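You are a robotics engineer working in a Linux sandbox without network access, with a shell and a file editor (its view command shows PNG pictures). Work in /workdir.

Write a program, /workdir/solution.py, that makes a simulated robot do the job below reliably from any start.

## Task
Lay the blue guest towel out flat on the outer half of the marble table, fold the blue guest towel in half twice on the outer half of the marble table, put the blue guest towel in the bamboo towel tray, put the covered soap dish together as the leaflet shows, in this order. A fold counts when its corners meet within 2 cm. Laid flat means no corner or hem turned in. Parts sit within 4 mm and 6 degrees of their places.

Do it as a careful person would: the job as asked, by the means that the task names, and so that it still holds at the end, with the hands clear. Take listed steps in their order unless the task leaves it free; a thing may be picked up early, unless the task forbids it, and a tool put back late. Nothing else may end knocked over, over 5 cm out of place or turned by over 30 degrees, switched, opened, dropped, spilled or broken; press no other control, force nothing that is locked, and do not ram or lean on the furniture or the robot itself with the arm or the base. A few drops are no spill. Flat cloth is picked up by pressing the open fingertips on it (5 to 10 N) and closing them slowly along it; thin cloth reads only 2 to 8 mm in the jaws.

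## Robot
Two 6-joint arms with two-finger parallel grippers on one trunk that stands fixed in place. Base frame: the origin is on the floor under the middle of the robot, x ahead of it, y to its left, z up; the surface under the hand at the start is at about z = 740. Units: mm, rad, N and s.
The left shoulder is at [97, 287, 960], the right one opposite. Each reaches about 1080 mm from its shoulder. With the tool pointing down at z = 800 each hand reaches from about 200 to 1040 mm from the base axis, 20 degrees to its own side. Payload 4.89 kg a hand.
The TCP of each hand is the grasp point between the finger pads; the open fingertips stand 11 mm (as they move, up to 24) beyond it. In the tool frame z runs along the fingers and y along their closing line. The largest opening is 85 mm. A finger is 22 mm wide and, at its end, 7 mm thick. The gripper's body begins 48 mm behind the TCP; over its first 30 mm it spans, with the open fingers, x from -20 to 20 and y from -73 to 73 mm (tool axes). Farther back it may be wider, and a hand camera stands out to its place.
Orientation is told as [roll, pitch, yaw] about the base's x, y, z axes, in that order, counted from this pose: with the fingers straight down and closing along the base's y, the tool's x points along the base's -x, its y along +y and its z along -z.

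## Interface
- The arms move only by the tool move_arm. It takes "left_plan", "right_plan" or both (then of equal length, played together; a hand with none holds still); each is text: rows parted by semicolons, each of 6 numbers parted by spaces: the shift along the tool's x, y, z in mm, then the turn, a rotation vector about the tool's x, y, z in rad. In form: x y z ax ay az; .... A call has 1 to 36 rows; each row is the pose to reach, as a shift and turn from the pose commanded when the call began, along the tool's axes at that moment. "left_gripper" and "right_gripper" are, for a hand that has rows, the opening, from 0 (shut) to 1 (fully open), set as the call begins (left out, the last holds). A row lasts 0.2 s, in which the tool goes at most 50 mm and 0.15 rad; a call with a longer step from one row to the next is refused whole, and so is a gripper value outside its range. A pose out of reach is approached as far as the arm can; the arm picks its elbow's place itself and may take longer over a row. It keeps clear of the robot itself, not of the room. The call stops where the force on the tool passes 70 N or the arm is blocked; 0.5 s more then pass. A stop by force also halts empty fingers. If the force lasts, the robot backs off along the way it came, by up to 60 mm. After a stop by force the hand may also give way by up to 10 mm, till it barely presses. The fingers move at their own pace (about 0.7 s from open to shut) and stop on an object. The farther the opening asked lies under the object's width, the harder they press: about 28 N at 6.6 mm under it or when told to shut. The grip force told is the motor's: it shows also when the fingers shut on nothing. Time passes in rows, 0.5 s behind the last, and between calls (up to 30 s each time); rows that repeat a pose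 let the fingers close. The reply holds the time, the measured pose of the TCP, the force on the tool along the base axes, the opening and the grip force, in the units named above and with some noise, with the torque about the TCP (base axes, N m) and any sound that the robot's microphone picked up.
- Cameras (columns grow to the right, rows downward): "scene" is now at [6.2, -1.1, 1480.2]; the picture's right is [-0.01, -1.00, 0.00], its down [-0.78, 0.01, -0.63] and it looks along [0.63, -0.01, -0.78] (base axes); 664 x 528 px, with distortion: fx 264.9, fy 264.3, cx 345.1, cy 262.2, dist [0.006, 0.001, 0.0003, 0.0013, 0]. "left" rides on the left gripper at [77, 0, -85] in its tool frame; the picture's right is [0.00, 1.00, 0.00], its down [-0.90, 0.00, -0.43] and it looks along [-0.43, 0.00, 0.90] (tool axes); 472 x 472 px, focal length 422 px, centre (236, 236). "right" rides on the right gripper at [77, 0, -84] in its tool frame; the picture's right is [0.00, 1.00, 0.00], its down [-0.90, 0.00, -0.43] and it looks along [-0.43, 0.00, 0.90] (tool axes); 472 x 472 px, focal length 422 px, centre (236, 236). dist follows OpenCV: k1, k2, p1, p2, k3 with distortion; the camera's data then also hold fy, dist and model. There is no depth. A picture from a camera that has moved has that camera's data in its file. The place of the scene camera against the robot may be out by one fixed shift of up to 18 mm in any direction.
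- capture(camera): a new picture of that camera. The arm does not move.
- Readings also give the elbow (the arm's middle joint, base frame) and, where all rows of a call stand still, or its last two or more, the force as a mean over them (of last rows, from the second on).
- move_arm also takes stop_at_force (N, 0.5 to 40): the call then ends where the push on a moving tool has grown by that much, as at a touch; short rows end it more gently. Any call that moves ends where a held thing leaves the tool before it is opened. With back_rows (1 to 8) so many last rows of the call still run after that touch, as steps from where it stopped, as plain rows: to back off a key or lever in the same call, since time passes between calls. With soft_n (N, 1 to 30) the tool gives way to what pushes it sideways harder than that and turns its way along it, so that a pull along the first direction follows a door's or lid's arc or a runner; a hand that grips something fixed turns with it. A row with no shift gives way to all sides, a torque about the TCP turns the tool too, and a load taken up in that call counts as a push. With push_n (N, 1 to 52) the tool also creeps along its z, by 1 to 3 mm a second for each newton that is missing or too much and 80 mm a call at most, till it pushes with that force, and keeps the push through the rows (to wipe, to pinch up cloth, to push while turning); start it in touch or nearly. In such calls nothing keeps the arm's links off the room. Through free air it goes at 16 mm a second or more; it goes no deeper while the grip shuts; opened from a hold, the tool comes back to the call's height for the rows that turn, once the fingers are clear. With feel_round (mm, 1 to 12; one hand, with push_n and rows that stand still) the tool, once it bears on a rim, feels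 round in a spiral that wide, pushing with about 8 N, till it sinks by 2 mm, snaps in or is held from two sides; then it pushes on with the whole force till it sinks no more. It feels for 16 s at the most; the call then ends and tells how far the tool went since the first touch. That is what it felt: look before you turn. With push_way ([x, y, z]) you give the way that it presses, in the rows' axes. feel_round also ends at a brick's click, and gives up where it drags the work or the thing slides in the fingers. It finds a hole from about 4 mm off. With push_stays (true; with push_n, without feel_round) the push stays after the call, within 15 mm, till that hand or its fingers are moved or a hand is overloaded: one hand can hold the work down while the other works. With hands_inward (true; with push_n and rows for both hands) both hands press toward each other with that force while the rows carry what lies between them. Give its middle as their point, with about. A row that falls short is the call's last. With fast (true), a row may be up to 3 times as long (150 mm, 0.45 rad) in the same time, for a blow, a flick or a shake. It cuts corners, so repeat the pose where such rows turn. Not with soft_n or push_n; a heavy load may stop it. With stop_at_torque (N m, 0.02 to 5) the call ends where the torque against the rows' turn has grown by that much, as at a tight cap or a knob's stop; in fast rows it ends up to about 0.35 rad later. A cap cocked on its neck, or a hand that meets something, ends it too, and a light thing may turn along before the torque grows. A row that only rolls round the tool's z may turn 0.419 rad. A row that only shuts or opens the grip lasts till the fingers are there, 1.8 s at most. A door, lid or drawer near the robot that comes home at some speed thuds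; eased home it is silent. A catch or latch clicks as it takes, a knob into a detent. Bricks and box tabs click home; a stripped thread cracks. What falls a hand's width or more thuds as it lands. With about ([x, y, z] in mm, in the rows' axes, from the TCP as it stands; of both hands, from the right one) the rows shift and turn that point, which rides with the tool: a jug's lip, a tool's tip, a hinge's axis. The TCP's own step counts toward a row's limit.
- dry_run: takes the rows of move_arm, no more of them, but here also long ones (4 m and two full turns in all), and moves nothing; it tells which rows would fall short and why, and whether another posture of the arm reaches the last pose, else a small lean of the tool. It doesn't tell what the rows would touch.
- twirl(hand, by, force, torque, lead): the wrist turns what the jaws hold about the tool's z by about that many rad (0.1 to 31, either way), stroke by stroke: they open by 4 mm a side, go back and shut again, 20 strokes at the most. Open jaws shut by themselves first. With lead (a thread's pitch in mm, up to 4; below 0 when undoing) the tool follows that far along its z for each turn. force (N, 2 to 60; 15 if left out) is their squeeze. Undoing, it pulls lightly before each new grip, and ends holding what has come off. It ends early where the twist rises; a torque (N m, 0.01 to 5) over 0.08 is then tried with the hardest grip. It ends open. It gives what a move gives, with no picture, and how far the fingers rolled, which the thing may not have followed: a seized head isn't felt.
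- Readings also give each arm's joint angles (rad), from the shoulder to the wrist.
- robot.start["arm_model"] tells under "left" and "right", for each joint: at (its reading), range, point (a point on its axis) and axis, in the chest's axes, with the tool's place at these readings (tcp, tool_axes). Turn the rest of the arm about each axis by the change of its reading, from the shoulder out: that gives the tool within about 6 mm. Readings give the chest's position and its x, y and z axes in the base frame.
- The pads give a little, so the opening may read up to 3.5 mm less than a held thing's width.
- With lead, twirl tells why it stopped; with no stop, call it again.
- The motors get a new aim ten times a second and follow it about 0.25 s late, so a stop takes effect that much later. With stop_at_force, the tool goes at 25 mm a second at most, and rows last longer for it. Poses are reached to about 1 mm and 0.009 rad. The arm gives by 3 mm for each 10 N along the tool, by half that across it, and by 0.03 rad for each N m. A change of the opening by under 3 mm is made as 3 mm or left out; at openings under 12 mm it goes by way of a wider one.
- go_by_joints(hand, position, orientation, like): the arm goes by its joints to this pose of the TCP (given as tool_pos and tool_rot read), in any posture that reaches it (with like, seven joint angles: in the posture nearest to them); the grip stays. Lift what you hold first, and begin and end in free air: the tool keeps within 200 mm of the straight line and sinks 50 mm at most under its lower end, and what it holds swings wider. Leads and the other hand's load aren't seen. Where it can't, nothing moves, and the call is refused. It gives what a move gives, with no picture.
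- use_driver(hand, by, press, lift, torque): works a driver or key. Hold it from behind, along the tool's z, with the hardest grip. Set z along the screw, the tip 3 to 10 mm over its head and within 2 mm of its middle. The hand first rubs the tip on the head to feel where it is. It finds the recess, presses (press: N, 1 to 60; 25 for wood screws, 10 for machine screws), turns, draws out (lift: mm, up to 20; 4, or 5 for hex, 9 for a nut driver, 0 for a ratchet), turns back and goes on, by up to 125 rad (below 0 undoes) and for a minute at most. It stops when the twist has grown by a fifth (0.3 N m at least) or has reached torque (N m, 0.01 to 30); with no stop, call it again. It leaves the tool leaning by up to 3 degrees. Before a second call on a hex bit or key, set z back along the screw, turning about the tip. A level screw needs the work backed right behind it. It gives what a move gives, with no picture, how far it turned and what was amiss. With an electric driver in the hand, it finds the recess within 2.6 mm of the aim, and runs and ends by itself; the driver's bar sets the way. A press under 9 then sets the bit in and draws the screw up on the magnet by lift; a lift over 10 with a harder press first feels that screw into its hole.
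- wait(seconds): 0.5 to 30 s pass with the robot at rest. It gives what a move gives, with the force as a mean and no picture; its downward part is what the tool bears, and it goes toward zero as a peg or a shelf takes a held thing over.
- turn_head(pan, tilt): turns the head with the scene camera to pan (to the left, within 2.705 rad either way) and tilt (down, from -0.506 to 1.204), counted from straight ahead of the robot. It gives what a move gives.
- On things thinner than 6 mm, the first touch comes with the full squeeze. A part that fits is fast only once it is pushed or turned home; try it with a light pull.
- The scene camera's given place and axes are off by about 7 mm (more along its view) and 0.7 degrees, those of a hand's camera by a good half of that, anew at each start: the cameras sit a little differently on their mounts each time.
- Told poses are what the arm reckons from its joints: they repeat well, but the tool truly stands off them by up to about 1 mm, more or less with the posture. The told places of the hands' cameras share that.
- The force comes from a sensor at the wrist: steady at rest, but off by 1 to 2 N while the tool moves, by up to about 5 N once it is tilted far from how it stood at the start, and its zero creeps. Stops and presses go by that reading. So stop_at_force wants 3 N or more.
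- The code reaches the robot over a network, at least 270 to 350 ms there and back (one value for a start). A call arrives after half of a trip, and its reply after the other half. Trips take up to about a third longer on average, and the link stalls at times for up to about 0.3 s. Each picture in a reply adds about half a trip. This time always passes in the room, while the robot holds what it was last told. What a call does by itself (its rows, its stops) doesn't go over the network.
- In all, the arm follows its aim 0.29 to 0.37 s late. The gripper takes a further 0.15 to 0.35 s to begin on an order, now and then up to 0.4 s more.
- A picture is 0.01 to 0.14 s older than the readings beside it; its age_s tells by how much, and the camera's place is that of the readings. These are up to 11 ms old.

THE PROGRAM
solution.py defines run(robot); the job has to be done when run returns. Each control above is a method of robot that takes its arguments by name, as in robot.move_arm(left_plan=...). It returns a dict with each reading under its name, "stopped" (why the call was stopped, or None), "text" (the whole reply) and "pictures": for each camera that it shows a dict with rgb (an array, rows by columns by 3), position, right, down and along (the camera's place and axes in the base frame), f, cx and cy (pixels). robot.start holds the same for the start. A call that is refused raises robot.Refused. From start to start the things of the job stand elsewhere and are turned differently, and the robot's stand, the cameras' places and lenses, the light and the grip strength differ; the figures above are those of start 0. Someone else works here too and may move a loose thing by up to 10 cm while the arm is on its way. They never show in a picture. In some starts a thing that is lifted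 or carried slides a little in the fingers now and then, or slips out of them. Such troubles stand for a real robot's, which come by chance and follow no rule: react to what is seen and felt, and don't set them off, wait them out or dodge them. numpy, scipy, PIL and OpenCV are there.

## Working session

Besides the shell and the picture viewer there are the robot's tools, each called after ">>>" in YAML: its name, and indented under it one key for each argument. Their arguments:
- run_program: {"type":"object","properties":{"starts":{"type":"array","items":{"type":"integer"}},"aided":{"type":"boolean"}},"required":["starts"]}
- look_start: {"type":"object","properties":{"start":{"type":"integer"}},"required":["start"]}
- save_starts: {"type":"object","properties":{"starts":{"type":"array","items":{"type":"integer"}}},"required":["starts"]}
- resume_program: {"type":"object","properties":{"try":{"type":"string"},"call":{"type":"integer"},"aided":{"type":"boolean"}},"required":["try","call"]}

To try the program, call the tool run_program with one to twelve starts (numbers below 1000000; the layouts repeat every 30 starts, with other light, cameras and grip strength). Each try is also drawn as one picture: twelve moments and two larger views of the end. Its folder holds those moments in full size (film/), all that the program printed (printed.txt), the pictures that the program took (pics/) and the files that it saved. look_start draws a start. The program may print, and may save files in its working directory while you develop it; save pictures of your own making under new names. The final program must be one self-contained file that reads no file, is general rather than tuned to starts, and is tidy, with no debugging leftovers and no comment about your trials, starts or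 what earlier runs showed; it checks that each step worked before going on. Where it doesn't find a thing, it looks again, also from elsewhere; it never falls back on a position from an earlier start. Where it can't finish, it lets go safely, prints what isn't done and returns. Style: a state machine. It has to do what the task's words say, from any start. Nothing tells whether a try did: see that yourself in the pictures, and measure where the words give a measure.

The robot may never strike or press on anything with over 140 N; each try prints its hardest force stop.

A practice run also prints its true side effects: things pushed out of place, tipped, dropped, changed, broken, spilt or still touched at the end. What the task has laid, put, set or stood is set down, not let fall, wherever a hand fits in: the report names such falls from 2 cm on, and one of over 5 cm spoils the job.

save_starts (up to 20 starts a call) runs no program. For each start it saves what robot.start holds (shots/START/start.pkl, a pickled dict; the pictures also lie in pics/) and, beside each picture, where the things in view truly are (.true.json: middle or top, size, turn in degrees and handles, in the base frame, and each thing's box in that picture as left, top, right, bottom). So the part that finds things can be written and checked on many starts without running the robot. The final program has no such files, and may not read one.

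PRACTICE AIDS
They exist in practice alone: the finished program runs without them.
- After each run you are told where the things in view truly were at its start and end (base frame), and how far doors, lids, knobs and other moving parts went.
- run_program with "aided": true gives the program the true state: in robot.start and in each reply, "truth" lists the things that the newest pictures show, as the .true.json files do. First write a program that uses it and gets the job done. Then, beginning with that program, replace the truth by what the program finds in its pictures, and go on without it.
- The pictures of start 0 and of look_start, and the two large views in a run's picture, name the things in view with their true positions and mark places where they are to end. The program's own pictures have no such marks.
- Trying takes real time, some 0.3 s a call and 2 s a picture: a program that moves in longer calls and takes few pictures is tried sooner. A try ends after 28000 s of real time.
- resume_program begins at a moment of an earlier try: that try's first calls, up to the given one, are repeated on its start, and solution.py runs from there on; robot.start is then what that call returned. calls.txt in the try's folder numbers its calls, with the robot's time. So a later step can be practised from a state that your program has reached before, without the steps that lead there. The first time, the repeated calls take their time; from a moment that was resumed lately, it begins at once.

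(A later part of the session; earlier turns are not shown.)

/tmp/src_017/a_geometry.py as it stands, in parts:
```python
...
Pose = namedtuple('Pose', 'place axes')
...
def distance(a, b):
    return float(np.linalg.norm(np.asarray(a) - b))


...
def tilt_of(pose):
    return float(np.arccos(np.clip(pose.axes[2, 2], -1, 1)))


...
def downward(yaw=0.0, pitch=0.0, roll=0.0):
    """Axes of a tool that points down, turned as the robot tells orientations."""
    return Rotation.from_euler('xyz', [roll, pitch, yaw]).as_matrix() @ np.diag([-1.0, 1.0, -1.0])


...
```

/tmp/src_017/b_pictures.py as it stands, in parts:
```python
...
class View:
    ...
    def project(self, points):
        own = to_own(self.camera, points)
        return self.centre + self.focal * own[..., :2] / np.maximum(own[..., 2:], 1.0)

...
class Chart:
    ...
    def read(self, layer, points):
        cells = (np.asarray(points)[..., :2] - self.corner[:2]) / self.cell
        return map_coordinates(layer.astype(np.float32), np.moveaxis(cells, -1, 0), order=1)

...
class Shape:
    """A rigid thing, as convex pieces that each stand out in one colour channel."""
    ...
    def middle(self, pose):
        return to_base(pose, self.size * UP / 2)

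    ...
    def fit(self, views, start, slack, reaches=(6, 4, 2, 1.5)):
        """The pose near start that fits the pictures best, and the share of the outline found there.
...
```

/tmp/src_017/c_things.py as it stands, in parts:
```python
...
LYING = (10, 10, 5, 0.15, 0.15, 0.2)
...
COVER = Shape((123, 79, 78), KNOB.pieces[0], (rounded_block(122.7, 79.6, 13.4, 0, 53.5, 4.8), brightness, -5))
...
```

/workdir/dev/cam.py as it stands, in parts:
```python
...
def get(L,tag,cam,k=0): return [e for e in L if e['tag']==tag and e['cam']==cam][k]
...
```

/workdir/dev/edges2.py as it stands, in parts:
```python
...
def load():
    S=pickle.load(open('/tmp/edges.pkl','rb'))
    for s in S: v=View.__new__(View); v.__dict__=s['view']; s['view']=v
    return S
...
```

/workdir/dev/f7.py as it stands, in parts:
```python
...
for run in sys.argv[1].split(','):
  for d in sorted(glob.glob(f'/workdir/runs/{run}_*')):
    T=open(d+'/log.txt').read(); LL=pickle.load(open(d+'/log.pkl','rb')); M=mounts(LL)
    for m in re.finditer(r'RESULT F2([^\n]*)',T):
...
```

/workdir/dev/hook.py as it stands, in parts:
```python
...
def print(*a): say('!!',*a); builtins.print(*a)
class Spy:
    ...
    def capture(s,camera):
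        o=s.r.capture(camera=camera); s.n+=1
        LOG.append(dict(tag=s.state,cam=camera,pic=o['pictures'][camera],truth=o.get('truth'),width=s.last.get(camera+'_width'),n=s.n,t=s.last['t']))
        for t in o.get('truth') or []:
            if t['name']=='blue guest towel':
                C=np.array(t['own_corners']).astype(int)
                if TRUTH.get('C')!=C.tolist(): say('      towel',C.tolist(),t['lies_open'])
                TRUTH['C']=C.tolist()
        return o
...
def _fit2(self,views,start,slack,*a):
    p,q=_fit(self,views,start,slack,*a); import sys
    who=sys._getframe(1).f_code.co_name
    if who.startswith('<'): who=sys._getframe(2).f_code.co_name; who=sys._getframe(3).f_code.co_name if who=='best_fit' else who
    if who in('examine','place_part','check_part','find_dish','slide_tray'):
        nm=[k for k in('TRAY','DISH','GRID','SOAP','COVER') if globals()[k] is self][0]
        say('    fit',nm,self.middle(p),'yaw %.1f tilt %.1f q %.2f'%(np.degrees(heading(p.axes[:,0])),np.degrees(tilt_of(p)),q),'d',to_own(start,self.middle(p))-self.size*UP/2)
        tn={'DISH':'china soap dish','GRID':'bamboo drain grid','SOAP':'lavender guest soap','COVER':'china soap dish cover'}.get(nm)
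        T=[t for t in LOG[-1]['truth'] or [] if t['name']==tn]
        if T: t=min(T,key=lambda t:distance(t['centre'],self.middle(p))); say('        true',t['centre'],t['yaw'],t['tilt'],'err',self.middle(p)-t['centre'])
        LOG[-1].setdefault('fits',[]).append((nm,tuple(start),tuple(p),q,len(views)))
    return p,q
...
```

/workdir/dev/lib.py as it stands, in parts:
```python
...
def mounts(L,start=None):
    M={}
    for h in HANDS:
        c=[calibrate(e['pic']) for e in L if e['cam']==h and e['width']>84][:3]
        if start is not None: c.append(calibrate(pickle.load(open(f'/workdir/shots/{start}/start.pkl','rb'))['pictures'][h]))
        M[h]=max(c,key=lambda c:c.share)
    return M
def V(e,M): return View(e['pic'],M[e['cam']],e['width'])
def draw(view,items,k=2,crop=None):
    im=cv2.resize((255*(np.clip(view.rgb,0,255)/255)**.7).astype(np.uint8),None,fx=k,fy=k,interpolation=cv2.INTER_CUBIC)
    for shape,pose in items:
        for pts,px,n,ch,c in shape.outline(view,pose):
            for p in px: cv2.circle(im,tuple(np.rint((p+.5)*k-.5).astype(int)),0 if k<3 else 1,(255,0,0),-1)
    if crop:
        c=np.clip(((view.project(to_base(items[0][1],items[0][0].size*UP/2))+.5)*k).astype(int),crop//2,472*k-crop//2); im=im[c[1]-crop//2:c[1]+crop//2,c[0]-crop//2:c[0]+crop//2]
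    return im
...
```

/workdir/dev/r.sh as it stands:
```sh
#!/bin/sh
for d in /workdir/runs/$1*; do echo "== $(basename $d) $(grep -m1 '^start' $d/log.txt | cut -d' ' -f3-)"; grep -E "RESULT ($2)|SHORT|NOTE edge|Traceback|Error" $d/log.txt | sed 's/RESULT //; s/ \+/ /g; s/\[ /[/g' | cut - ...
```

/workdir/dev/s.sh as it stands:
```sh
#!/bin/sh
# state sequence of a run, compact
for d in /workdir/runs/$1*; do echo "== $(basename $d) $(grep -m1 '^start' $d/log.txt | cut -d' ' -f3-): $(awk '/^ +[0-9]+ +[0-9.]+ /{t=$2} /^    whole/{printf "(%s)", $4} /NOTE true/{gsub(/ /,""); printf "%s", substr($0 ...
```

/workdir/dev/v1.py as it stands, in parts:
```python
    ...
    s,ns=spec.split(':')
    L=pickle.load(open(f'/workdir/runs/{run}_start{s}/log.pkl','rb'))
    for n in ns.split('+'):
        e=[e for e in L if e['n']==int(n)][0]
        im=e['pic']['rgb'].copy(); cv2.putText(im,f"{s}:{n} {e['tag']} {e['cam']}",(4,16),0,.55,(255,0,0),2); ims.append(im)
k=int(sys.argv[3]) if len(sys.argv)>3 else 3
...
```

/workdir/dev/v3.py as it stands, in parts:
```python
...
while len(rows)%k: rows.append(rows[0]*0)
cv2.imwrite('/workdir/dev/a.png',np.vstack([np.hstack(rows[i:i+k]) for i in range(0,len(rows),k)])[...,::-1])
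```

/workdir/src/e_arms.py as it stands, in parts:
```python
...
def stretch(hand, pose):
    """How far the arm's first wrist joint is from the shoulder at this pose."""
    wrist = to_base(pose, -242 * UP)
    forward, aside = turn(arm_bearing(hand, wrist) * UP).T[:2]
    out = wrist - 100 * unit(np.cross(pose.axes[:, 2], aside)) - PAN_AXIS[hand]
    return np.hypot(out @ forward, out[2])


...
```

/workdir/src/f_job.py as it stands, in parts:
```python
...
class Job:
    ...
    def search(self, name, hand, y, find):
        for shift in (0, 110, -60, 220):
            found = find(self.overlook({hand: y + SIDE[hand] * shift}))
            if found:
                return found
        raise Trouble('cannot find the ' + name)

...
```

```bash
cd /workdir; dev/s.sh 021 | cut -c1-900; dev/r.sh 021 "F1|F2|end" | grep -v NOTE | cut -c1-110
```

```text
== 021_start31 :  m m I(0.300) T[2,6] L(h130) I(0.964) F1 c1 F2 c2 sl stow c2 rt rt D f p {Interrupted: stopped in row 12 (left hand): the held thing left the to} recover lk f p c f p c f p c f p c finish t=335
== 021_start33 :  m m I(0.301) T[3,0] L(h127) I(0.959) F1 c1 F2 c2 I(0.254) SH(w5.7) LN I(0.393) T[2,1] L(h212) I(0.430) T[4,3] I(0.411) T[2,2] I(0.415) T[29,1] L(h198) I(0.440) T[56,3] L(h201) I(0.443) SH(w5.7) LN I(0.388) T[3,1] L(h235) I(0.599) T[2,2] L(h192) I(0.403) T[1,2] L(h113) I(0.861) T[3,3] L(h125) I(0.980) F1 c1 F2 c2 I(0.256) SH(w4.6) LN I(0.424) T[119,1] L(h215) I(0.655) T[2,2] L(h124) I(0.980) F1 c1 F2 c2 sl stow c2 rt rt D f p c f lk f p c f {Interrupted: the left hand fell short} recover lk f {Interrupted: the left hand fell short} recover lk f {Interrupted: the left hand fell short} recover lk f {Interrupted: the left hand fell short} recover lk f {Interrupted: the left hand fell short} recover lk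 f {Interrupted: the left hand fell short} recover lk f {Interrupted: the left hand fell short} recover lk f {Interrupted: the left hand fell short} recover lk f {Interrupted: 
== 021_start34 :  m m I(0.276) T[1,2] L(h129) I(0.953) F1 c1 F2 c2 I(0.294) T[76,1] L(h161) LN I(0.353) T[2,64] L(h229) I(0.454) T[2,9] L(h198) I(0.974) F1 c1 F2 c2 sl stow c2 rt rt D f p c f p c f p c f p c finish t=531
== 021_start37 :  m m I(0.300) T[2,3] L(h116) I(0.960) T[3,2] L(h136) I(0.981) F1 c1 F2 c2 I(0.255) SH(w4.0) LN I(0.513) T[69,1] L(h229) I(0.593) T[81,10] L(h228) I(0.594) T[2,3] L(h234) I(0.513) T[2,2] L(h114) I(0.971) F1 c1 F2 c2 sl stow c2 rt rt D f p c f p c f p c f p c finish t=645
== 021_start42 :  m m I(0.316) T[2,2] L(h120) I(0.970) F1 c1 F2 c2 sl stow c2 rt rt D f p c f p c f p c f p c finish t=332
== 021_start43 :  m m I(0.267) T[2,1] L(h128) I(0.969) F1 c1 F2 c2 sl stow c2 rt rt D f p c f p c f p c f p c finish t=345
== 021_start44 :  m m I(0.319) T[5,2] L(h119) I(0.966) F1 c1 F2 c2 sl stow c2 I(0.250) SH(w3.2) LN I(0.404) T[99,1] L(h221) I(0.485) T[2,0] L(h122) I(0.969) F1 c1 F2 c2 sl stow c2 rt rt D f p c f p c f lk f p c f p c f p c finish t=633
== 021_start45 :  m m I(0.299) T[2,4] L(h120) I(0.976) F1 c1 F2 c2 sl stow c2 rt rt D f p c f p c f p c f p c finish t=326
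== 021_start46 :  m m I(0.274) T[3,4] L(h126) I(0.959) F1 c1 F2 c2 sl stow c2 rt rt D f p c f p c f p c f p c finish t=335
== 021_start47 :  m m I(0.308) T[2,12] L(h122) I(0.962) F1 c1 F2 c2 sl stow c2 rt rt D f p c f p c f p c f p c finish t=328
== 021_start49 :  m m I(0.323) T[4,1] L(h125) I(0.961) F1 c1 F2 c2 I(0.259) SH(w7.3)(w3.3) LN I(0.472) T[132,2] L(h213) I(0.542) T[0,2] L(h234) I(0.548) T[2,3] L(h192) I(0.908) T[1,2] L(h128) I(0.984) F1 c1 F2 c2 sl stow c2 rt rt D f p c f p c f p c f p c f p c finish t=631
== 021_start51 :  m m I(0.217) T[3,3] L(h117) LN I(0.439) T[8,2] L(h234) I(0.403) T[2,2] L(h117) I(0.975) F1 c1 F2 c2 I(0.260) SH(w4.5) LN I(0.337) T[128,20] L(h141) I(0.461) T[2,4] L(h79) LN I(0.491) T[3,4] L(h235) I(0.482) T[3,5] L(h117) I(0.966) F1 c1 F2 c2 sl stow c2 rt rt D f p c f p c f p c f p c f p D D D D D D D D D {Giving up: could not find the soap dish} finish {Not done: put the soap dish together} t=793
== 021_start31 
F1 left [-7 -12 11] right [-2 -16 12] base [483 386 743] [459 -51 743]
F2 [-2 -13 8] [2 -15 13] [5 -1 21] base [458 -33 743] spread 15
end [-4 -19 6] [-3 -20 12] [-2 -5 20] base [514 -248 749] spread 20
== 021_start33 
F1 left [-3 -12 12] right [-7 -10 11] base [342 407 743] [319 -36 743]
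F2 [-8 -10 7] [4 -10 12] [6 2 19] base [317 -15 743] spread 18
F1 left [-5 -18 17] right [11 -10 12] base [346 388 743] [337 -55 748]
F2 [8 -12 1] [8 -13 7] [10 -1 20] base [331 -34 746] spread 15
F1 left [-13 -17 16] right [-1 -15 2] base [329 338 743] [337 -98 751]
F2 [1 -13 3] [1 -15 12] [13 1 22] base [332 -83 744] spread 20
end [4 -16 0] [5 -20 11] [12 -5 21] base [374 -281 750] spread 21
 SHORT left [317. 446.4 805.5] [326.8 450. 838. ] [-9.1 0.5 0.1] [-38.2 -22.9 0. 158.7 140.8 88.3 -111.8]
 SHORT left [317.2 446. 805.5] [326.6 449.9 838.4] [-9.3 0.7 0. ] [-37.9 -23. 0. 158.7 140.7 88.5 -111.5]
 SHORT left [317.1 446.6 805.7] [326.7 449.7 837.3] [-9.1 0.4 -0.1] [-38.2 -22.9 0. 158.9 141. 88.3 -111.9]
 SHORT left [317.1 446.8 805.8] [326.8 450.4 838.4] [-9.4 0.5 0.1] [-38. -22.8 0. 158.5 140.4 88.5 -111.5]
 SHORT left [317.2 445.7 805.1] [326.5 449.7 838.5] [-9.3 1.1 -0.2] [-37.9 -22.8 0. 158.5 140.4 88.5 -111.9]
 SHORT left [316.7 446.9 805.6] [326.4 450.3 838.2] [-9.6 0.4 -0.2] [-38.5 -23.1 0. 158.5 140. 88.1 -112.4]
 SHORT left [317. 446.4 805.3] [325.9 450.2 838.5] [-9.5 0.3 -0.1] [-38.2 -23.1 0. 158.6 140.2 88.4 -111.8]
 SHORT left [317. 446.8 806. ] [326.1 449.8 837.3] [-9.2 0.3 -0. ] [-37.9 -22.7 0. 158.9 141.3 88.5 -111.5]
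 SHORT left [317.1 446.5 805.5] [326.8 450.3 838.2] [-9.1 0.7 -0.2] [-38.4 -22.9 0. 158.6 140.4 88.2 -112.3]
== 021_start34 
F1 left [-2 -15 11] right [-3 -13 10] base [448 276 743] [424 -169 744]
F2 [-4 -12 8] [8 3 19] [-11 195 -1] base [420 -143 744] spread 207
F1 left [4 -7 17] right [-1 -2 12] base [427 224 743] [435 -212 743]
F2 [-1 -2 7] [12 -2 12] [5 14 28] base [434 -200 743] spread 17
end [-1 -13 7] [13 -16 11] [3 1 24] base [480 -412 749] spread 21
== 021_start37 
F1 left [-4 -16 10] right [6 -13 8] base [401 313 743] [374 -128 746]
F2 [4 -11 5] [5 -7 11] [10 -2 22] base [371 -105 745] spread 12
F1 left [-1 -9 12] right [1 -13 8] base [365 308 743] [369 -126 743]
F2 [2 -12 8] [6 -10 15] [13 19 35] base [367 -110 743] spread 33
end [3 -10 8] [7 -9 13] [11 9 28] base [410 -315 749] spread 21
== 021_start42 
F1 left [-8 -11 6] right [-1 -11 13] base [402 295 743] [430 -136 743]
F2 [-1 -12 6] [-9 -9 11] [-2 4 19] base [433 -126 743] spread 16
end [0 -12 5] [-8 -12 10] [-4 3 19] base [471 -411 749] spread 16
== 021_start43 
F1 left [-2 -13 10] right [-1 -13 12] base [436 367 743] [418 -75 743]
F2 [-2 -12 5] [-8 -13 11] [-9 2 19] base [414 -53 743] spread 16
end [-2 -9 5] [-8 -10 10] [-15 6 19] base [489 -298 749] spread 20
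== 021_start44 
F1 left [-3 -15 10] right [2 -14 13] base [430 317 743] [450 -123 743]
F2 [1 -13 6] [1 -15 12] [4 1 19] base [449 -105 743] spread 16
F1 left [-6 -15 9] right [-2 -10 14] base [448 291 743] [430 -152 743]
F2 [-2 -11 3] [2 -13 11] [5 2 24] base [428 -128 743] spread 15
end [-1 -12 3] [4 -13 11] [4 1 23] base [477 -368 749] spread 14
== 021_start45 
F1 left [-3 -17 11] right [1 -14 13] base [539 376 743] [518 -68 743]
F2 [-1 -13 6] [9 -16 11] [8 -5 18] base [513 -46 743] spread 18
end [-1 -14 6] [9 -17 11] [4 -5 18] base [579 -263 749] spread 19
== 021_start46 
F1 left [-4 -15 11] right [-3 -14 12] base [441 304 743] [422 -139 743]
F2 [-4 -14 5] [3 -16 11] [6 -4 17] base [418 -115 743] spread 16
end [2 -16 6] [14 -20 10] [10 -10 18] base [461 -323 749] spread 24
== 021_start47 
F1 left [-8 -12 10] right [-1 -15 11] base [494 248 743] [464 -195 743]
F2 [-2 -14 6] [0 -11 11] [6 -4 18] base [460 -174 743] spread 14
end [-3 -17 5] [0 -17 11] [1 -8 18] base [512 -434 749] spread 17
== 021_start49 
F1 left [-2 -13 8] right [-1 -13 12] base [489 281 744] [504 -162 743]
F2 [-2 -12 6] [9 -12 11] [7 -3 18] base [498 -139 743] spread 15
F1 left [-9 -14 14] right [-2 -13 9] base [490 238 743] [469 -199 743]
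F2 [-3 -12 8] [-2 -9 13] [7 3 24] base [468 -178 743] spread 18
end [-2 -17 8] [-3 -16 14] [3 -3 22] base [509 -278 749] spread 17
== 021_start51 
F1 left [-2 -9 4] right [0 -10 7] base [415 334 746] [423 -105 749]
F2 [-1 -7 7] [6 -7 14] [7 6 16] base [419 -87 746] spread 15
F1 left [-10 -17 16] right [-2 -14 9] base [429 371 743] [444 -67 743]
F2 [0 -14 7] [-1 -11 13] [7 0 23] base [441 -47 743] spread 16
end [2 -11 6] [0 -11 12] [3 3 22] base [476 -287 749] spread 14
```

```bash
cd /workdir/dev; cat > v4.py <<'E'
# zoom on the stack's corner in the last picture of a tag, with the true corners
from lib import *
run,tag=sys.argv[1:3]; ims=[]
for d in sorted(glob.glob(f'/workdir/runs/{run}_*')):
    L=pickle.load(open(d+'/log.pkl','rb')); M=mounts(L); E=[e for e in L if e['tag']==tag]
    if not E: continue
    e=E[-1]; v=V(e,M); C=np.array([t for t in e['truth'] if t['name']=='blue guest towel'][0]['own_corners'],float); P=v.project(C); c=P.mean(0); k=5; h=26
    A=np.array([[k,0,-k*(c[0]-h-12)],[0,k,-k*(c[1]-h-12)]]); im=cv2.warpAffine(e['pic']['rgb'],A,(2*k*h+60,2*k*h+60),flags=cv2.INTER_CUBIC)
    for i in np.argsort(C[:,2]): cv2.circle(im,tuple(np.rint(A@np.r_[P[i],1]).astype(int)),2,[(255,0,0),(255,160,0),(0,160,0),(255,0,255)][list(np.argsort(C[:,2])).index(i)],-1)
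    cv2.putText(im,d.split('start')[-1],(4,14),0,.5,(255,0,0),2); ims.append(im)
k=4
while len(ims)%k: ims.append(ims[0]*0)
cv2.imwrite('/workdir/dev/a.png',np.vstack([np.hstack(ims[i:i+k]) for i in range(0,len(ims),k)])[...,::-1])
E
python3 v4.py 021 stow
```

```text
(no output)
```

View /workdir/dev/a.png

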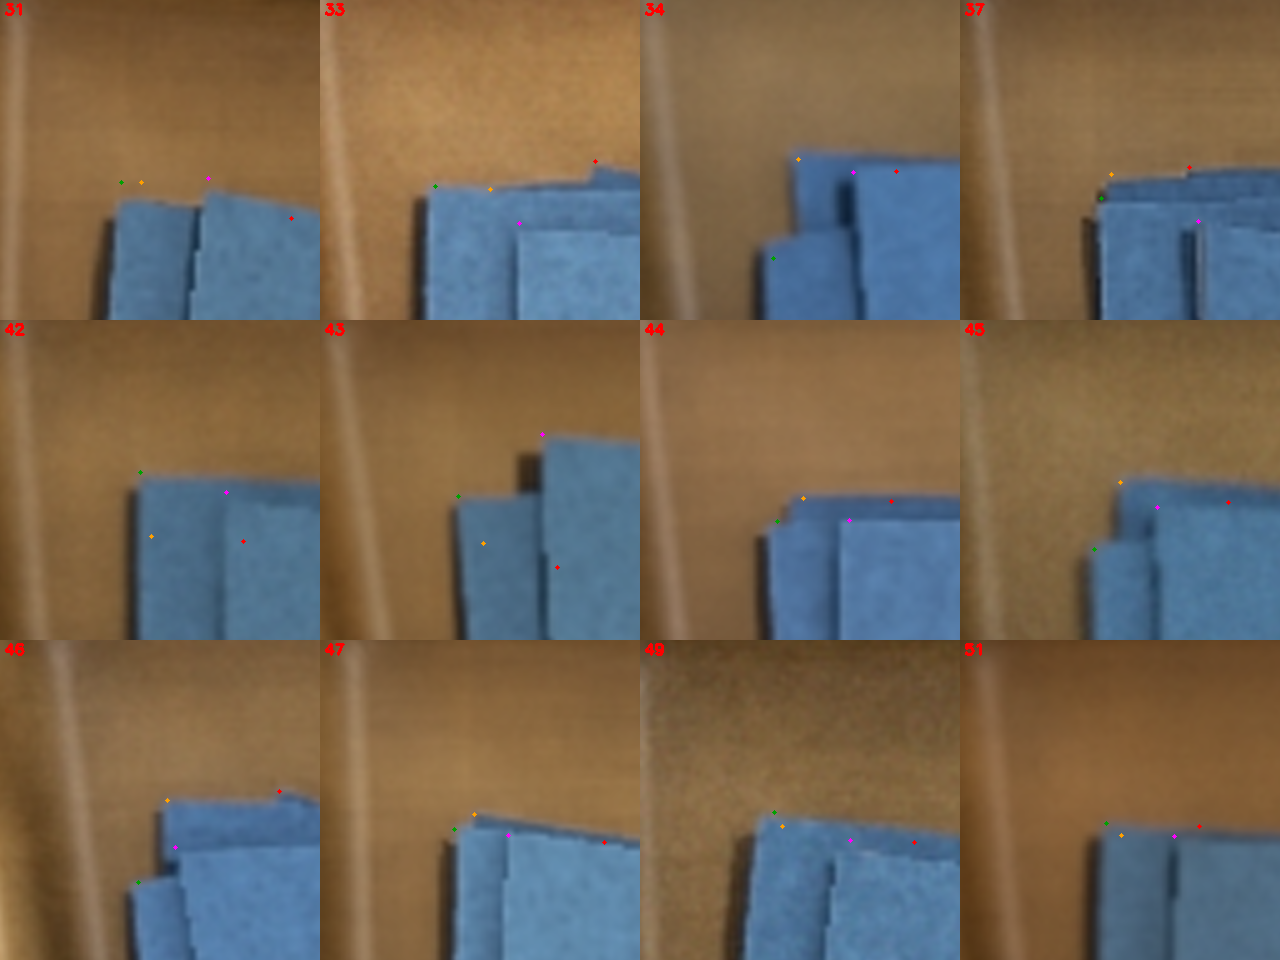

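```bash
cd /workdir; awk '/^place_part/{n++} n>=4' runs/021_start51/log.txt | grep -v towel | cut -c1-190 | head -75; ls runs/015_start1 runs/021_start51 | head -30
```

```text
place_part (call 313)
  314 650.2 13 l [620.6 555.4 902.5] F[-2  0 -2] g28 w24.0  
    fit COVER [621.5 554.8 854.6] yaw -89.8 tilt 1.5 q 0.62 d [-0.   0.7 -1.2]
        true [621.0, 555.0, 855.0] 90.0 1 err [ 0.5 -0.2 -0.4]
    fit COVER [621.6 554.7 854.5] yaw -89.7 tilt 1.7 q 0.63 d [0.1 0.7 6.7]
        true [621.0, 555.0, 855.0] 90.0 1 err [ 0.6 -0.3 -0.5]
    fit DISH [621.5 555.  758.7] yaw 89.4 tilt 0.2 q 0.96 d [-0.4 -0.9  0. ]
        true [620.0, 555.0, 758.0] -90.0 0 err [ 1.5 -0.   0.7]
  316 652.7  5 l [618.9 556.6 860.5] F[-1  0 -2] g28 w24.0  
  317 655.8 10 l [619.  556.7 843.4] F[-1  0 -2] g28 w24.0 stop_at_force stopped in row 10 (left hand): the force on the tool changed by as much as was asked; the commanded pose now l
  318 657.3  1 l [619.  556.8 843.6] F[-1  0  0] g0 w31.5  
  319 658.7  2 l [617.9 557.4 873.3] F[-1  0  0] g0 w31.5  
check_part (call 319)
  320 660.9  3 l [622.9 555.4 933.5] F[-1  0  0] g0 w84.9  
    fit COVER [620.1 556.3 797.3] yaw 89.0 tilt 7.7 q 0.60 d [0.8 0.4 3.6]
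        true [620.0, 556.0, 795.0] 90.0 0 err [0.1 0.3 2.3]
    fit DISH [620.5 555.4 758.7] yaw 90.1 tilt 0.2 q 0.00 d [0. 0. 0.]
        true [620.0, 555.0, 758.0] -90.0 0 err [0.5 0.4 0.7]
fetch_part (call 321)
  322 662.9  3 l [615.  605.1 939.4] F[0 0 0] g0 w84.9  
    fit COVER [619.8 556.5 801.7] yaw -89.0 tilt 10.7 q 0.67 d [-0.1 -0.9  4.3]
        true [620.0, 556.0, 795.0] 90.0 0 err [-0.2  0.5  6.7]
  324 665.0  3 l [611.8 558.  934.1] F[-1  0  0] g0 w84.9  
    fit COVER [620.8 556.3 800.9] yaw -89.9 tilt 12.4 q 0.59 d [ 0.3  1.1 -0.6]
        true [620.0, 556.0, 795.0] 90.0 0 err [0.8 0.3 5.9]
  326 667.5  2 l [637.5 556.5 880.5] F[-1  0  0] g0 w33.6  
  327 669.8  7 l [630.2 556.8 846.6] F[0 0 1] g0 w33.6 stop_at_force 
  328 671.6  1 l [630.3 556.8 846.7] F[0 0 1] g28 w22.8  
place_part (call 328)
  329 673.9  7 l [620.5 555.8 902.7] F[-1  0 -2] g28 w22.8  
    fit COVER [622.8 554.8 847.5] yaw -87.3 tilt 3.4 q 0.31 d [ 0.5  1.8 -8.7]
        true [622.0, 556.0, 850.0] 90.0 12 err [ 0.8 -1.2 -2.5]
    fit COVER [622.4 555.3 844.9] yaw -89.7 tilt 3.7 q 0.35 d [ 0.1  1.3 -3.3]
        true [622.0, 556.0, 850.0] 90.0 12 err [ 0.4 -0.7 -5.1]
    fit DISH [621.7 555.1 758.7] yaw 89.5 tilt 0.2 q 0.95 d [-0.2 -1.1  0. ]
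        true [620.0, 555.0, 758.0] -90.0 0 err [1.7 0.1 0.7]
  331 676.4  5 l [619.5 555.6 858.4] F[-1  0 -2] g28 w22.8  
  332 678.6 10 l [619.9 555.7 850.5] F[ 0  0 -2] g28 w22.8 stop_at_force stopped in row 7 (left hand): the force on the tool changed by as much as was asked; the commanded pose now li
  333 696.1  2 l [623.9 561.5 849.8] F[-8  3  8] g28 w22.8 push_n feel_round 
  334 698.9  9 l [632.8 555.1 863.1] F[0 1 4] g26 w21.6  
  335 700.2 10 l [633.  555.  863.1] F[-1  0  2] g25 w21.6 stop_at_force stopped in row 3 (left hand): the force on the tool changed by as much as was asked; the commanded pose now li
  336 701.7  1 l [633.  555.  863.1] F[0 1 1] g0 w33.6  
  337 703.3  3 l [641.4 554.8 906.6] F[-1  0  0] g0 w33.6  
find_dish (call 337)
  338 704.5  1 r [ 469.3 -325.4 1060.4] F[ 0 -1  0] g0 w85.2  
  339 707.4 10 l [ 483.3  556.5 1249.2] F[ 0  0 -1] g0 w85.2  
  341 711.3 11 l [708.5 516.8 875.9] F[-1  0  1] g0 w85.2  
  343 713.3  3 l [709.3 552.2 880.8] F[-1  0  0] g0 w85.2  
    fit DISH [658.5 553.8 758. ] yaw 89.6 tilt 0.0 q 0.01 d [2.3 1.5 0. ]
        true [616.0, 559.0, 758.0] -91.0 0 err [42.5 -5.2  0. ]
    fit DISH [658.5 553.8 758. ] yaw 89.7 tilt 0.0 q 0.01 d [ 2.7 -5.4  0. ]
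        true [616.0, 559.0, 758.0] -91.0 0 err [42.5 -5.2  0. ]
    fit DISH [670.9 553.8 758.4] yaw 89.9 tilt 0.0 q 0.03 d [ 2.6 -3.8  0.4]
        true [616.0, 559.0, 758.0] -91.0 0 err [54.9 -5.2  0.4]
find_dish (call 344)
  345 715.0  1 r [ 469.  -324.6 1060.2] F[0 0 0] g0 w85.2  
  346 718.2 11 l [ 482.   614.6 1248.8] F[0 0 0] g0 w85.2  
  348 722.1 11 l [709.4 508.9 876.7] F[0 0 0] g0 w85.2  
  350 724.2  3 l [710.2 543.6 880.2] F[-1  0  0] g0 w85.2  
    fit DISH [658.9 538.9 758. ] yaw 91.8 tilt 0.0 q 0.01 d [-4.1  1.2  0. ]
        true [616.0, 559.0, 758.0] -91.0 0 err [ 42.9 -20.1   0. ]
    fit DISH [658.5 539.  757.8] yaw 92.5 tilt 0.0 q 0.02 d [-3.7 -5.3 -0.2]
        true [616.0, 559.0, 758.0] -91.0 0 err [ 42.5 -20.   -0.2]
    fit DISH [672.3 539.4 758.3] yaw 91.7 tilt 0.0 q 0.09 d [-3.2 -5.2  0.3]
        true [616.0, 559.0, 758.0] -91.0 0 err [ 56.3 -19.6   0.3]
find_dish (call 351)
  352 725.9  1 r [ 469.1 -324.5 1060.2] F[ 0 -1  0] g0 w85.2  
  353 729.0 11 l [ 482.6  495.5 1249.2] F[-1  0  0] g0 w85.2  
  355 733.0 11 l [707.2 525.9 876.2] F[-1  0  0] g0 w85.2  
  357 735.0  3 l [709.  561.3 881.7] F[-1  0  1] g0 w85.2  
    fit DISH [661.6 566.1 758.8] yaw 84.9 tilt 0.0 q 0.01 d [ 5.4 -2.   0.8]
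        true [616.0, 559.0, 758.0] -91.0 0 err [45.6  7.1  0.8]
    fit DISH [654.2 565.4 757.3] yaw 68.5 tilt 0.0 q 0.02 d [ 4.7 -1.6 -0.7]
        true [616.0, 559.0, 758.0] -91.0 0 err [38.2  6.4 -0.7]
    fit DISH [670.5 566.6 758.3] yaw 88.0 tilt 0.0 q 0.09 d [ 6.  -3.9  0.3]
runs/015_start1:
calls.txt
film
film.png
log.pkl
log.txt
pics
printed.txt
solution.py

runs/021_start51:
calls.txt
film
film.png
log.pkl
log.txt
pics
printed.txt
solution.py
```

```bash
cd /workdir/dev; cat > v5.py <<'E'
from lib import *
run=sys.argv[1]; ims=[]
for spec in sys.argv[2].split(','):
    s,ns=spec.split(':'); L=pickle.load(open(f'/workdir/runs/{run}_start{s}/log.pkl','rb')); M=mounts(L)
    for n in ns.split('+'):
        e=[e for e in L if e['n']==int(n)][0]; v=V(e,M)
        it=[(globals()[f[0]],Pose(*f[2])) for f in e.get('fits',[])[:1]]
        im=draw(v,it,1); cv2.putText(im,f"{s}:{n} {e['tag']}",(4,16),0,.55,(255,0,0),2); ims.append(im)
k=3
while len(ims)%k: ims.append(ims[0]*0)
cv2.imwrite('/workdir/dev/a.png',np.vstack([np.hstack(ims[i:i+k]) for i in range(0,len(ims),k)])[...,::-1])
E
python3 v5.py 021 51:315+321+323+325+340+344; grep -h -A1 "fit COVER" ../runs/02[01]_*/log.txt ../runs/017_*/log.txt | grep -v "^--" | paste - - | awk '{$1=$2="";print}' | sed 's/ d \[[^]]*\]//' | grep -E "79[3-7].0\] " | cut -c1-130
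```

```text
  [669.6 505. 794.9] yaw 90.4 tilt 0.6 q 0.76 true [670.0, 505.0, 795.0] -90.0 0 err [-0.4 -0. -0.1]
  [620.1 404.8 794.8] yaw 89.8 tilt 0.4 q 0.72 true [620.0, 405.0, 795.0] 90.0 0 err [ 0.1 -0.2 -0.2]
  [570.6 505.3 795.3] yaw 90.3 tilt 0.4 q 0.79 true [571.0, 506.0, 795.0] -90.0 0 err [-0.4 -0.7 0.3]
  [620. 455.5 794.9] yaw 90.1 tilt 0.1 q 0.75 true [620.0, 455.0, 795.0] 90.0 0 err [ 0. 0.5 -0.1]
  [619.6 505. 794.8] yaw 90.5 tilt 0.4 q 0.69 true [620.0, 505.0, 795.0] -89.0 0 err [-0.4 -0. -0.2]
  [617.1 505.6 794.8] yaw 91.3 tilt 2.0 q 0.69 true [619.0, 506.0, 795.0] -90.0 0 err [-1.9 -0.4 -0.2]
  [722.8 505.9 795.3] yaw 89.7 tilt 0.7 q 0.86 true [721.0, 506.0, 795.0] -90.0 0 err [ 1.8 -0.1 0.3]
  [619.3 455.3 793.8] yaw 89.9 tilt 0.3 q 0.76 true [620.0, 456.0, 795.0] -90.0 0 err [-0.7 -0.7 -1.2]
  [671.8 405.1 794.5] yaw 90.3 tilt 0.3 q 0.90 true [671.0, 405.0, 795.0] -90.0 0 err [ 0.8 0.1 -0.5]
  [668.9 454.9 794.3] yaw 90.2 tilt 0.1 q 0.72 true [670.0, 455.0, 795.0] -90.0 0 err [-1.1 -0.1 -0.7]
  [620.1 556.3 797.3] yaw 89.0 tilt 7.7 q 0.60 true [620.0, 556.0, 795.0] 90.0 0 err [0.1 0.3 2.3]
  [619.8 556.5 801.7] yaw -89.0 tilt 10.7 q 0.67 true [620.0, 556.0, 795.0] 90.0 0 err [-0.2 0.5 6.7]
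  [620.8 556.3 800.9] yaw -89.9 tilt 12.4 q 0.59 true [620.0, 556.0, 795.0] 90.0 0 err [0.8 0.3 5.9]
  [620.1 354.9 794.7] yaw 90.1 tilt 0.4 q 0.88 true [621.0, 355.0, 795.0] -90.0 0 err [-0.9 -0.1 -0.3]
  [519.9 406.4 797. ] yaw 89.5 tilt 6.7 q 0.63 true [520.0, 406.0, 795.0] -90.0 0 err [-0.1 0.4 2. ]
  [518.5 407.1 800.7] yaw -88.8 tilt 6.0 q 0.69 true [520.0, 406.0, 795.0] -90.0 0 err [-1.5 1.1 5.7]
  [520.5 406.6 798.5] yaw -89.9 tilt 9.4 q 0.53 true [520.0, 406.0, 795.0] -90.0 0 err [0.5 0.6 3.5]
  [520.5 405.5 795.3] yaw 90.0 tilt 0.2 q 0.87 true [521.0, 405.0, 795.0] -90.0 0 err [-0.5 0.5 0.3]
  [620.9 505. 795.5] yaw 90.1 tilt 0.1 q 0.75 true [621.0, 506.0, 795.0] 90.0 0 err [-0.1 -1. 0.5]
  [720.7 405.5 795. ] yaw 90.0 tilt 0.1 q 0.79 true [720.0, 405.0, 795.0] -90.0 0 err [ 0.7 0.5 -0. ]
  [518.9 454.9 796.5] yaw 89.4 tilt 6.4 q 0.63 true [520.0, 456.0, 795.0] -90.0 0 err [-1.1 -1.1 1.5]
  [517.9 455.6 799.4] yaw -89.1 tilt 6.9 q 0.69 true [520.0, 456.0, 795.0] -90.0 0 err [-2.1 -0.4 4.4]
  [519.3 455.3 798. ] yaw -90.3 tilt 9.0 q 0.62 true [520.0, 456.0, 795.0] -90.0 0 err [-0.7 -0.7 3. ]
  [517.1 455.5 799.8] yaw -89.0 tilt 3.8 q 0.63 true [520.0, 455.0, 795.0] -90.0 0 err [-2.9 0.5 4.8]
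  [519.2 454.6 797.1] yaw -90.5 tilt 6.5 q 0.57 true [520.0, 455.0, 795.0] -90.0 0 err [-0.8 -0.4 2.1]
  [518.7 453.4 795.8] yaw 89.6 tilt 5.2 q 0.61 true [520.0, 454.0, 795.0] -90.0 0 err [-1.3 -0.6 0.8]
  [720.2 354.5 795.4] yaw 89.9 tilt 0.2 q 0.86 true [721.0, 355.0, 795.0] 90.0 0 err [-0.8 -0.5 0.4]
  [516.3 406.8 795.2] yaw 91.2 tilt 0.9 q 0.74 true [515.0, 407.0, 795.0] -89.0 0 err [ 1.3 -0.2 0.2]
  [515.5 407.5 797.7] yaw -88.3 tilt 2.8 q 0.79 true [515.0, 407.0, 795.0] -89.0 0 err [0.5 0.5 2.7]
  [516.4 407. 795.4] yaw -89.4 tilt 2.3 q 0.67 true [515.0, 407.0, 795.0] -89.0 0 err [1.4 0. 0.4]
  [519.3 407.1 794.6] yaw 89.8 tilt 0.5 q 0.74 true [518.0, 407.0, 795.0] -90.0 0 err [ 1.3 0.1 -0.4]
  [722.3 404.1 795. ] yaw 89.6 tilt 0.3 q 0.88 true [721.0, 405.0, 795.0] 90.0 0 err [ 1.3 -0.9 0. ]
  [620.6 403.6 793.8] yaw 90.0 tilt 0.2 q 0.83 true [621.0, 404.0, 795.0] 90.0 0 err [-0.4 -0.4 -1.2]
```

View /workdir/dev/a.png

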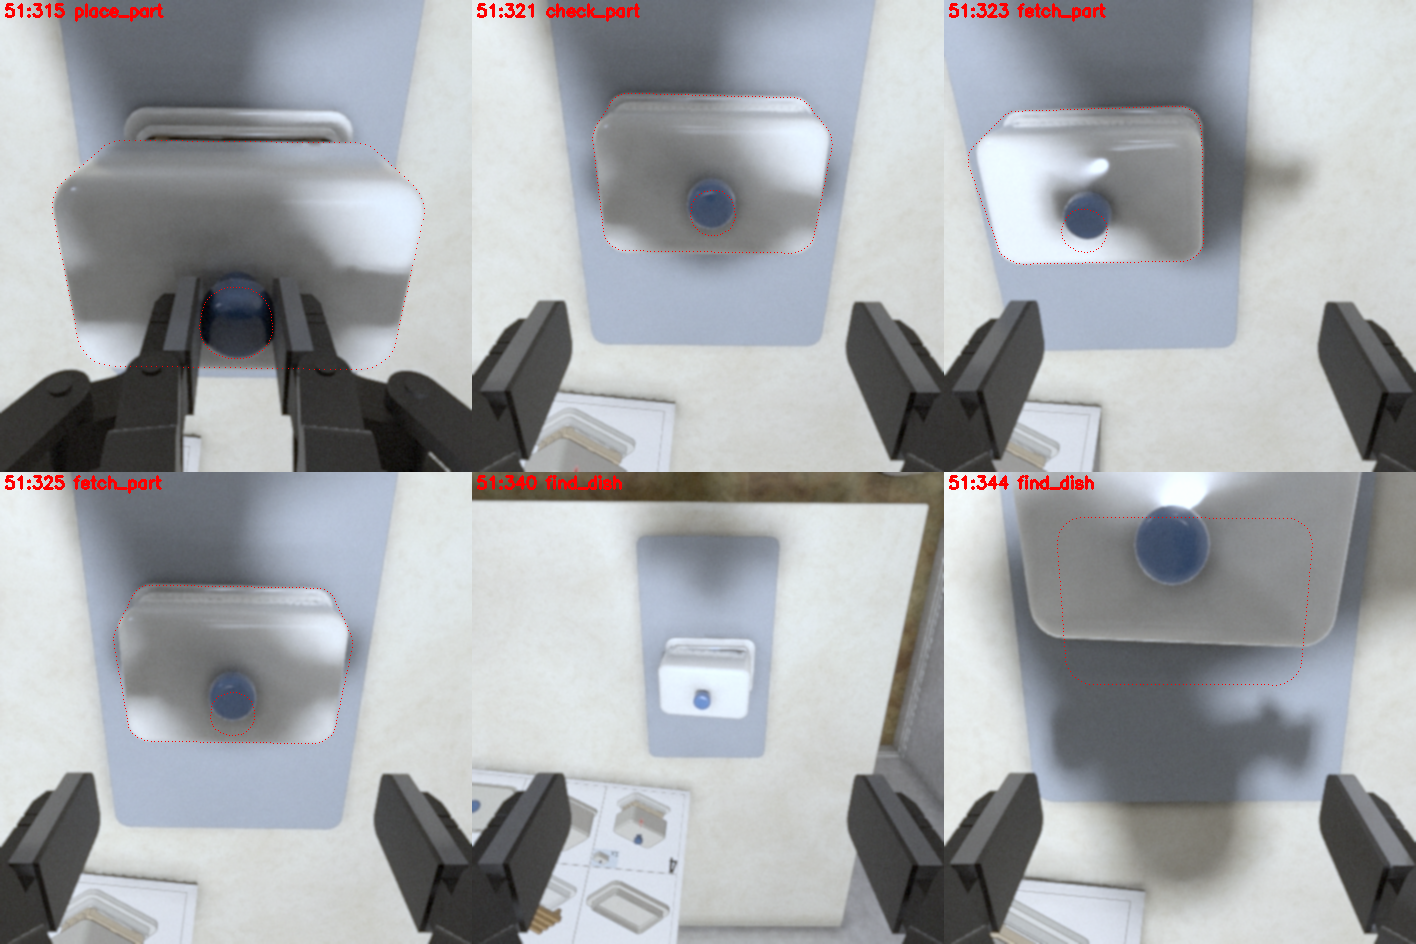

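```bash
cd /workdir/dev; grep -B9 -m1 "SHORT" ../runs/021_start33/log.txt | cut -c1-170; cat > t1.py <<'E'
from lib import *
import re
T=open('/workdir/runs/021_start33/log.txt').read(); print(re.search(r'TEXT.*',T).group(0)[:420])
m=re.search(r'left_tool_pos: \[([^\]]*)\].*?left_tool_rot: \[([^\]]*)\]',T); p=np.array(eval(m.group(1))); r=eval(m.group(2))
P=Pose(p,downward(r[2],r[1],r[0])); print('stretch at limit',stretch('left',P),r)
for x in (300,317,330,350):
    print(x,[round(stretch('left',Pose(np.array([x,440.,z]),downward(0,pt)))) for z in(765,805,850) for pt in(0,-.2,.2)])
M=pickle.load(open('/workdir/shots/0/start.pkl','rb'))['arm_model']['left']
print([np.degrees(j['range']).round() for j in M['joints']] if 'joints' in M else M)
E
python3 t1.py
```

```text
        true [520.0, 555.0, 758.0] -90.0 0 err [ 0.2 -0.9  0.5]
fetch_part (call 446)
  447 934.8  6 l [327.6 500.2 868.7] F[-2  0  0] g0 w85.1  
    fit SOAP [328.9 450.1 754.7] yaw -163.7 tilt 14.8 q 1.00 d [-0.8  1.  -3.6]
        true [329.0, 451.0, 756.0] -164.0 15 err [-0.1 -0.9 -1.3]
  449 936.9  3 l [331.1 452.3 856.5] F[-2  0  0] g0 w85.1  
    fit SOAP [329.  450.7 755.6] yaw -163.9 tilt 14.3 q 0.94 d [-0.5 -0.5  0.8]
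        true [329.0, 451.0, 756.0] -164.0 15 err [ 0.  -0.3 -0.4]
  451 939.3  2 l [326.8 450.  838. ] F[-2  0  0] g0 w58.5  
    SHORT left [317.  446.4 805.5] [326.8 450.  838. ] [-9.1  0.5  0.1] [ -38.2  -22.9    0.   158.7  140.8   88.3 -111.8]
TEXT t: 939.3 / left_tool_pos: [326.8, 450.0, 838.0] / left_tool_rot: [0.091, 0.005, -1.286] / left_ft_force: [-1.8, -0.1, 0.1] / left_torque: [0.0, -0.22, 0.0] / left_width: 58.5 / left_gripper_force: 0.1 / left_joint angles: [-0.667, -0.4, 0.0, 2.77, 2.457, 1.541, -1.951] / left_elbow: [-64.9, 312.9, 1352.0] / left hand out of reach, approached as far as the arm can: row 1 (row 1: the arm would meet the robot's bod
stretch at limit 154.3868837879367 (0.091, 0.005, -1.286)
300 [111, 49, 168, 133, 80, 186, 166, 121, 213]
317 [129, 69, 186, 148, 92, 202, 179, 129, 228]
330 [143, 84, 200, 161, 104, 215, 189, 137, 239]
350 [165, 107, 221, 180, 123, 235, 206, 152, 257]
{'at': [-0.27489, 0.21764, 0.0, 1.72788, 1.94395, 1.57062, -0.27279], 'range': [[-2.96706, 2.96706], [-1.65806, 1.95477], [0.0, 0.0], [0.03491, 2.86234], [-1.15192, 4.76475], [-2.96706, 2.96706], [-3.05433, 3.05433]], 'point': [[60.0, 420.0, 0.0], [97.5, 287.2, 0.0], [97.5, 287.2, 0.0], [150.2, 438.2, 415.0], [501.3, 537.2, 271.5], [535.8, 415.0, 271.5], [631.9, 442.0, 171.4]], 'axis': [[0.0, 0.0, -1.0], [-0.2714, 0.9625, 0.0], [0.0, 0.0, 0.0], [-0.2714, 0.9625, 0.0], [0.2714, -0.9625, 0.0], [0.9625, 0.2714, -0.0015], [0.0014, 0.0007, 1.0]], 'slides': [False, False, False, False, False, False, False], 'tcp': [631.7, 441.9, 29.3], 'tool_axes': [[-1.0, -0.002, 0.0014], [-0.002, 1.0, -0.0007], [-0.0014, -0.0007, -1.0]]}
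```

```bash
cd /workdir/dev; cat > t2.py <<'E'
from lib import *
cases=[]
for d in sorted(glob.glob('/workdir/runs/017_*')+glob.glob('/workdir/runs/021_*')):
    L=pickle.load(open(d+'/log.pkl','rb')); M=mounts(L)
    for i,e in enumerate(L):
        for f in e.get('fits',[]):
            if f[0]=='COVER':
                t=[t for t in e['truth'] if t['name']=='china soap dish cover']
                if t: cases.append((d[-11:].split('/')[-1].replace('_start',':'),e['tag'],[V(x,M) for x in L[i+1-f[4]:i+1]],Pose(*f[1]),t[0]))
print(len(cases))
IN=(1, 5, 3, 0.08, 0.02, 0.06)
for w in (1,2,4,6):
    S=Shape(COVER.size,*[COVER.pieces[0]]*w,COVER.pieces[1]); R={}
    for n,tag,vs,st,t in cases:
        p,q=S.fit(vs,st,{'check_part':(10,10,2,.04,.04,.2),'place_part':IN,'fetch_part':LYING}[tag],(9,6,4,2,1.5) if tag=='fetch_part' else (6,4,2,1.5))
        R.setdefault(tag+str(len(vs)),[]).append((abs(np.degrees(tilt_of(p))-t['tilt']),distance(S.middle(p),t['centre']),q))
    for k,v in R.items(): v=np.array(v); print(w,k,len(v),'tilt err',np.sort(v[:,0])[-5:].round(1),'pos',np.sort(v[:,1])[-5:].round(1),'q',np.sort(v[:,2])[:3].round(2))
E
python3 t2.py
```

```text
121
1 fetch_part1 25 tilt err [ 2.8  3.8  6.   6.9 10.8] pos [2.8 4.8 5.6 6.  6.1] q [0.63 0.67 0.69]
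1 fetch_part2 25 tilt err [ 2.3  6.5  9.   9.4 12.6] pos [2.  2.3 3.1 3.6 5.4] q [0.53 0.57 0.59]
1 place_part1 48 tilt err [1.7 1.7 4.2 7.9 8.4] pos [1.4 1.4 3.2 5.7 6.3] q [0.29 0.34 0.35]
1 check_part1 23 tilt err [2.  5.2 6.4 6.7 7.9] pos [1.8 1.8 2.  2.1 2.2] q [0.61 0.61 0.63]
2 fetch_part1 25 tilt err [ 2.7  3.8  4.9  4.9 10.8] pos [2.7 5.7 6.  6.1 6.4] q [0.54 0.56 0.57]
2 fetch_part2 25 tilt err [ 1.7  3.4  4.   8.9 12.6] pos [2.  3.  3.2 3.6 5.4] q [0.42 0.43 0.51]
2 place_part1 48 tilt err [1.7 1.7 4.3 7.9 8.4] pos [1.4 1.8 3.2 5.6 6.6] q [0.23 0.28 0.29]
2 check_part1 23 tilt err [1.5 2.2 3.6 5.9 7.3] pos [1.5 1.9 1.9 2.1 2.3] q [0.49 0.53 0.57]
4 fetch_part1 25 tilt err [ 1.8  2.4  3.5  4.3 10.2] pos [2.4 5.6 6.1 6.4 7. ] q [0.41 0.43 0.44]
4 fetch_part2 25 tilt err [ 1.   2.4  2.8  3.3 11.3] pos [2.  2.  3.  3.6 4.3] q [0.27 0.32 0.36]
4 place_part1 48 tilt err [2.  2.6 2.6 7.9 8.4] pos [3.3 3.9 4.  5.8 6.9] q [0.17 0.19 0.2 ]
4 check_part1 23 tilt err [1.4 1.8 3.3 3.4 6.7] pos [1.6 1.9 1.9 2.1 3.1] q [0.38 0.44 0.45]
6 fetch_part1 25 tilt err [1.2 1.8 2.3 2.5 2.7] pos [2.5 5.6 6.2 6.3 6.6] q [0.23 0.33 0.37]
6 fetch_part2 25 tilt err [0.9 1.7 2.9 3.  4.1] pos [1.7 2.  2.7 3.4 3.6] q [0.22 0.25 0.3 ]
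6 place_part1 48 tilt err [2.4 2.9 5.  8.2 8.4] pos [3.3 4.3 5.8 6.1 6.9] q [0.13 0.15 0.18]
6 check_part1 23 tilt err [1.4 1.6 3.3 3.4 4.3] pos [1.7 2.  2.  2.1 3.1] q [0.28 0.36 0.36]
```

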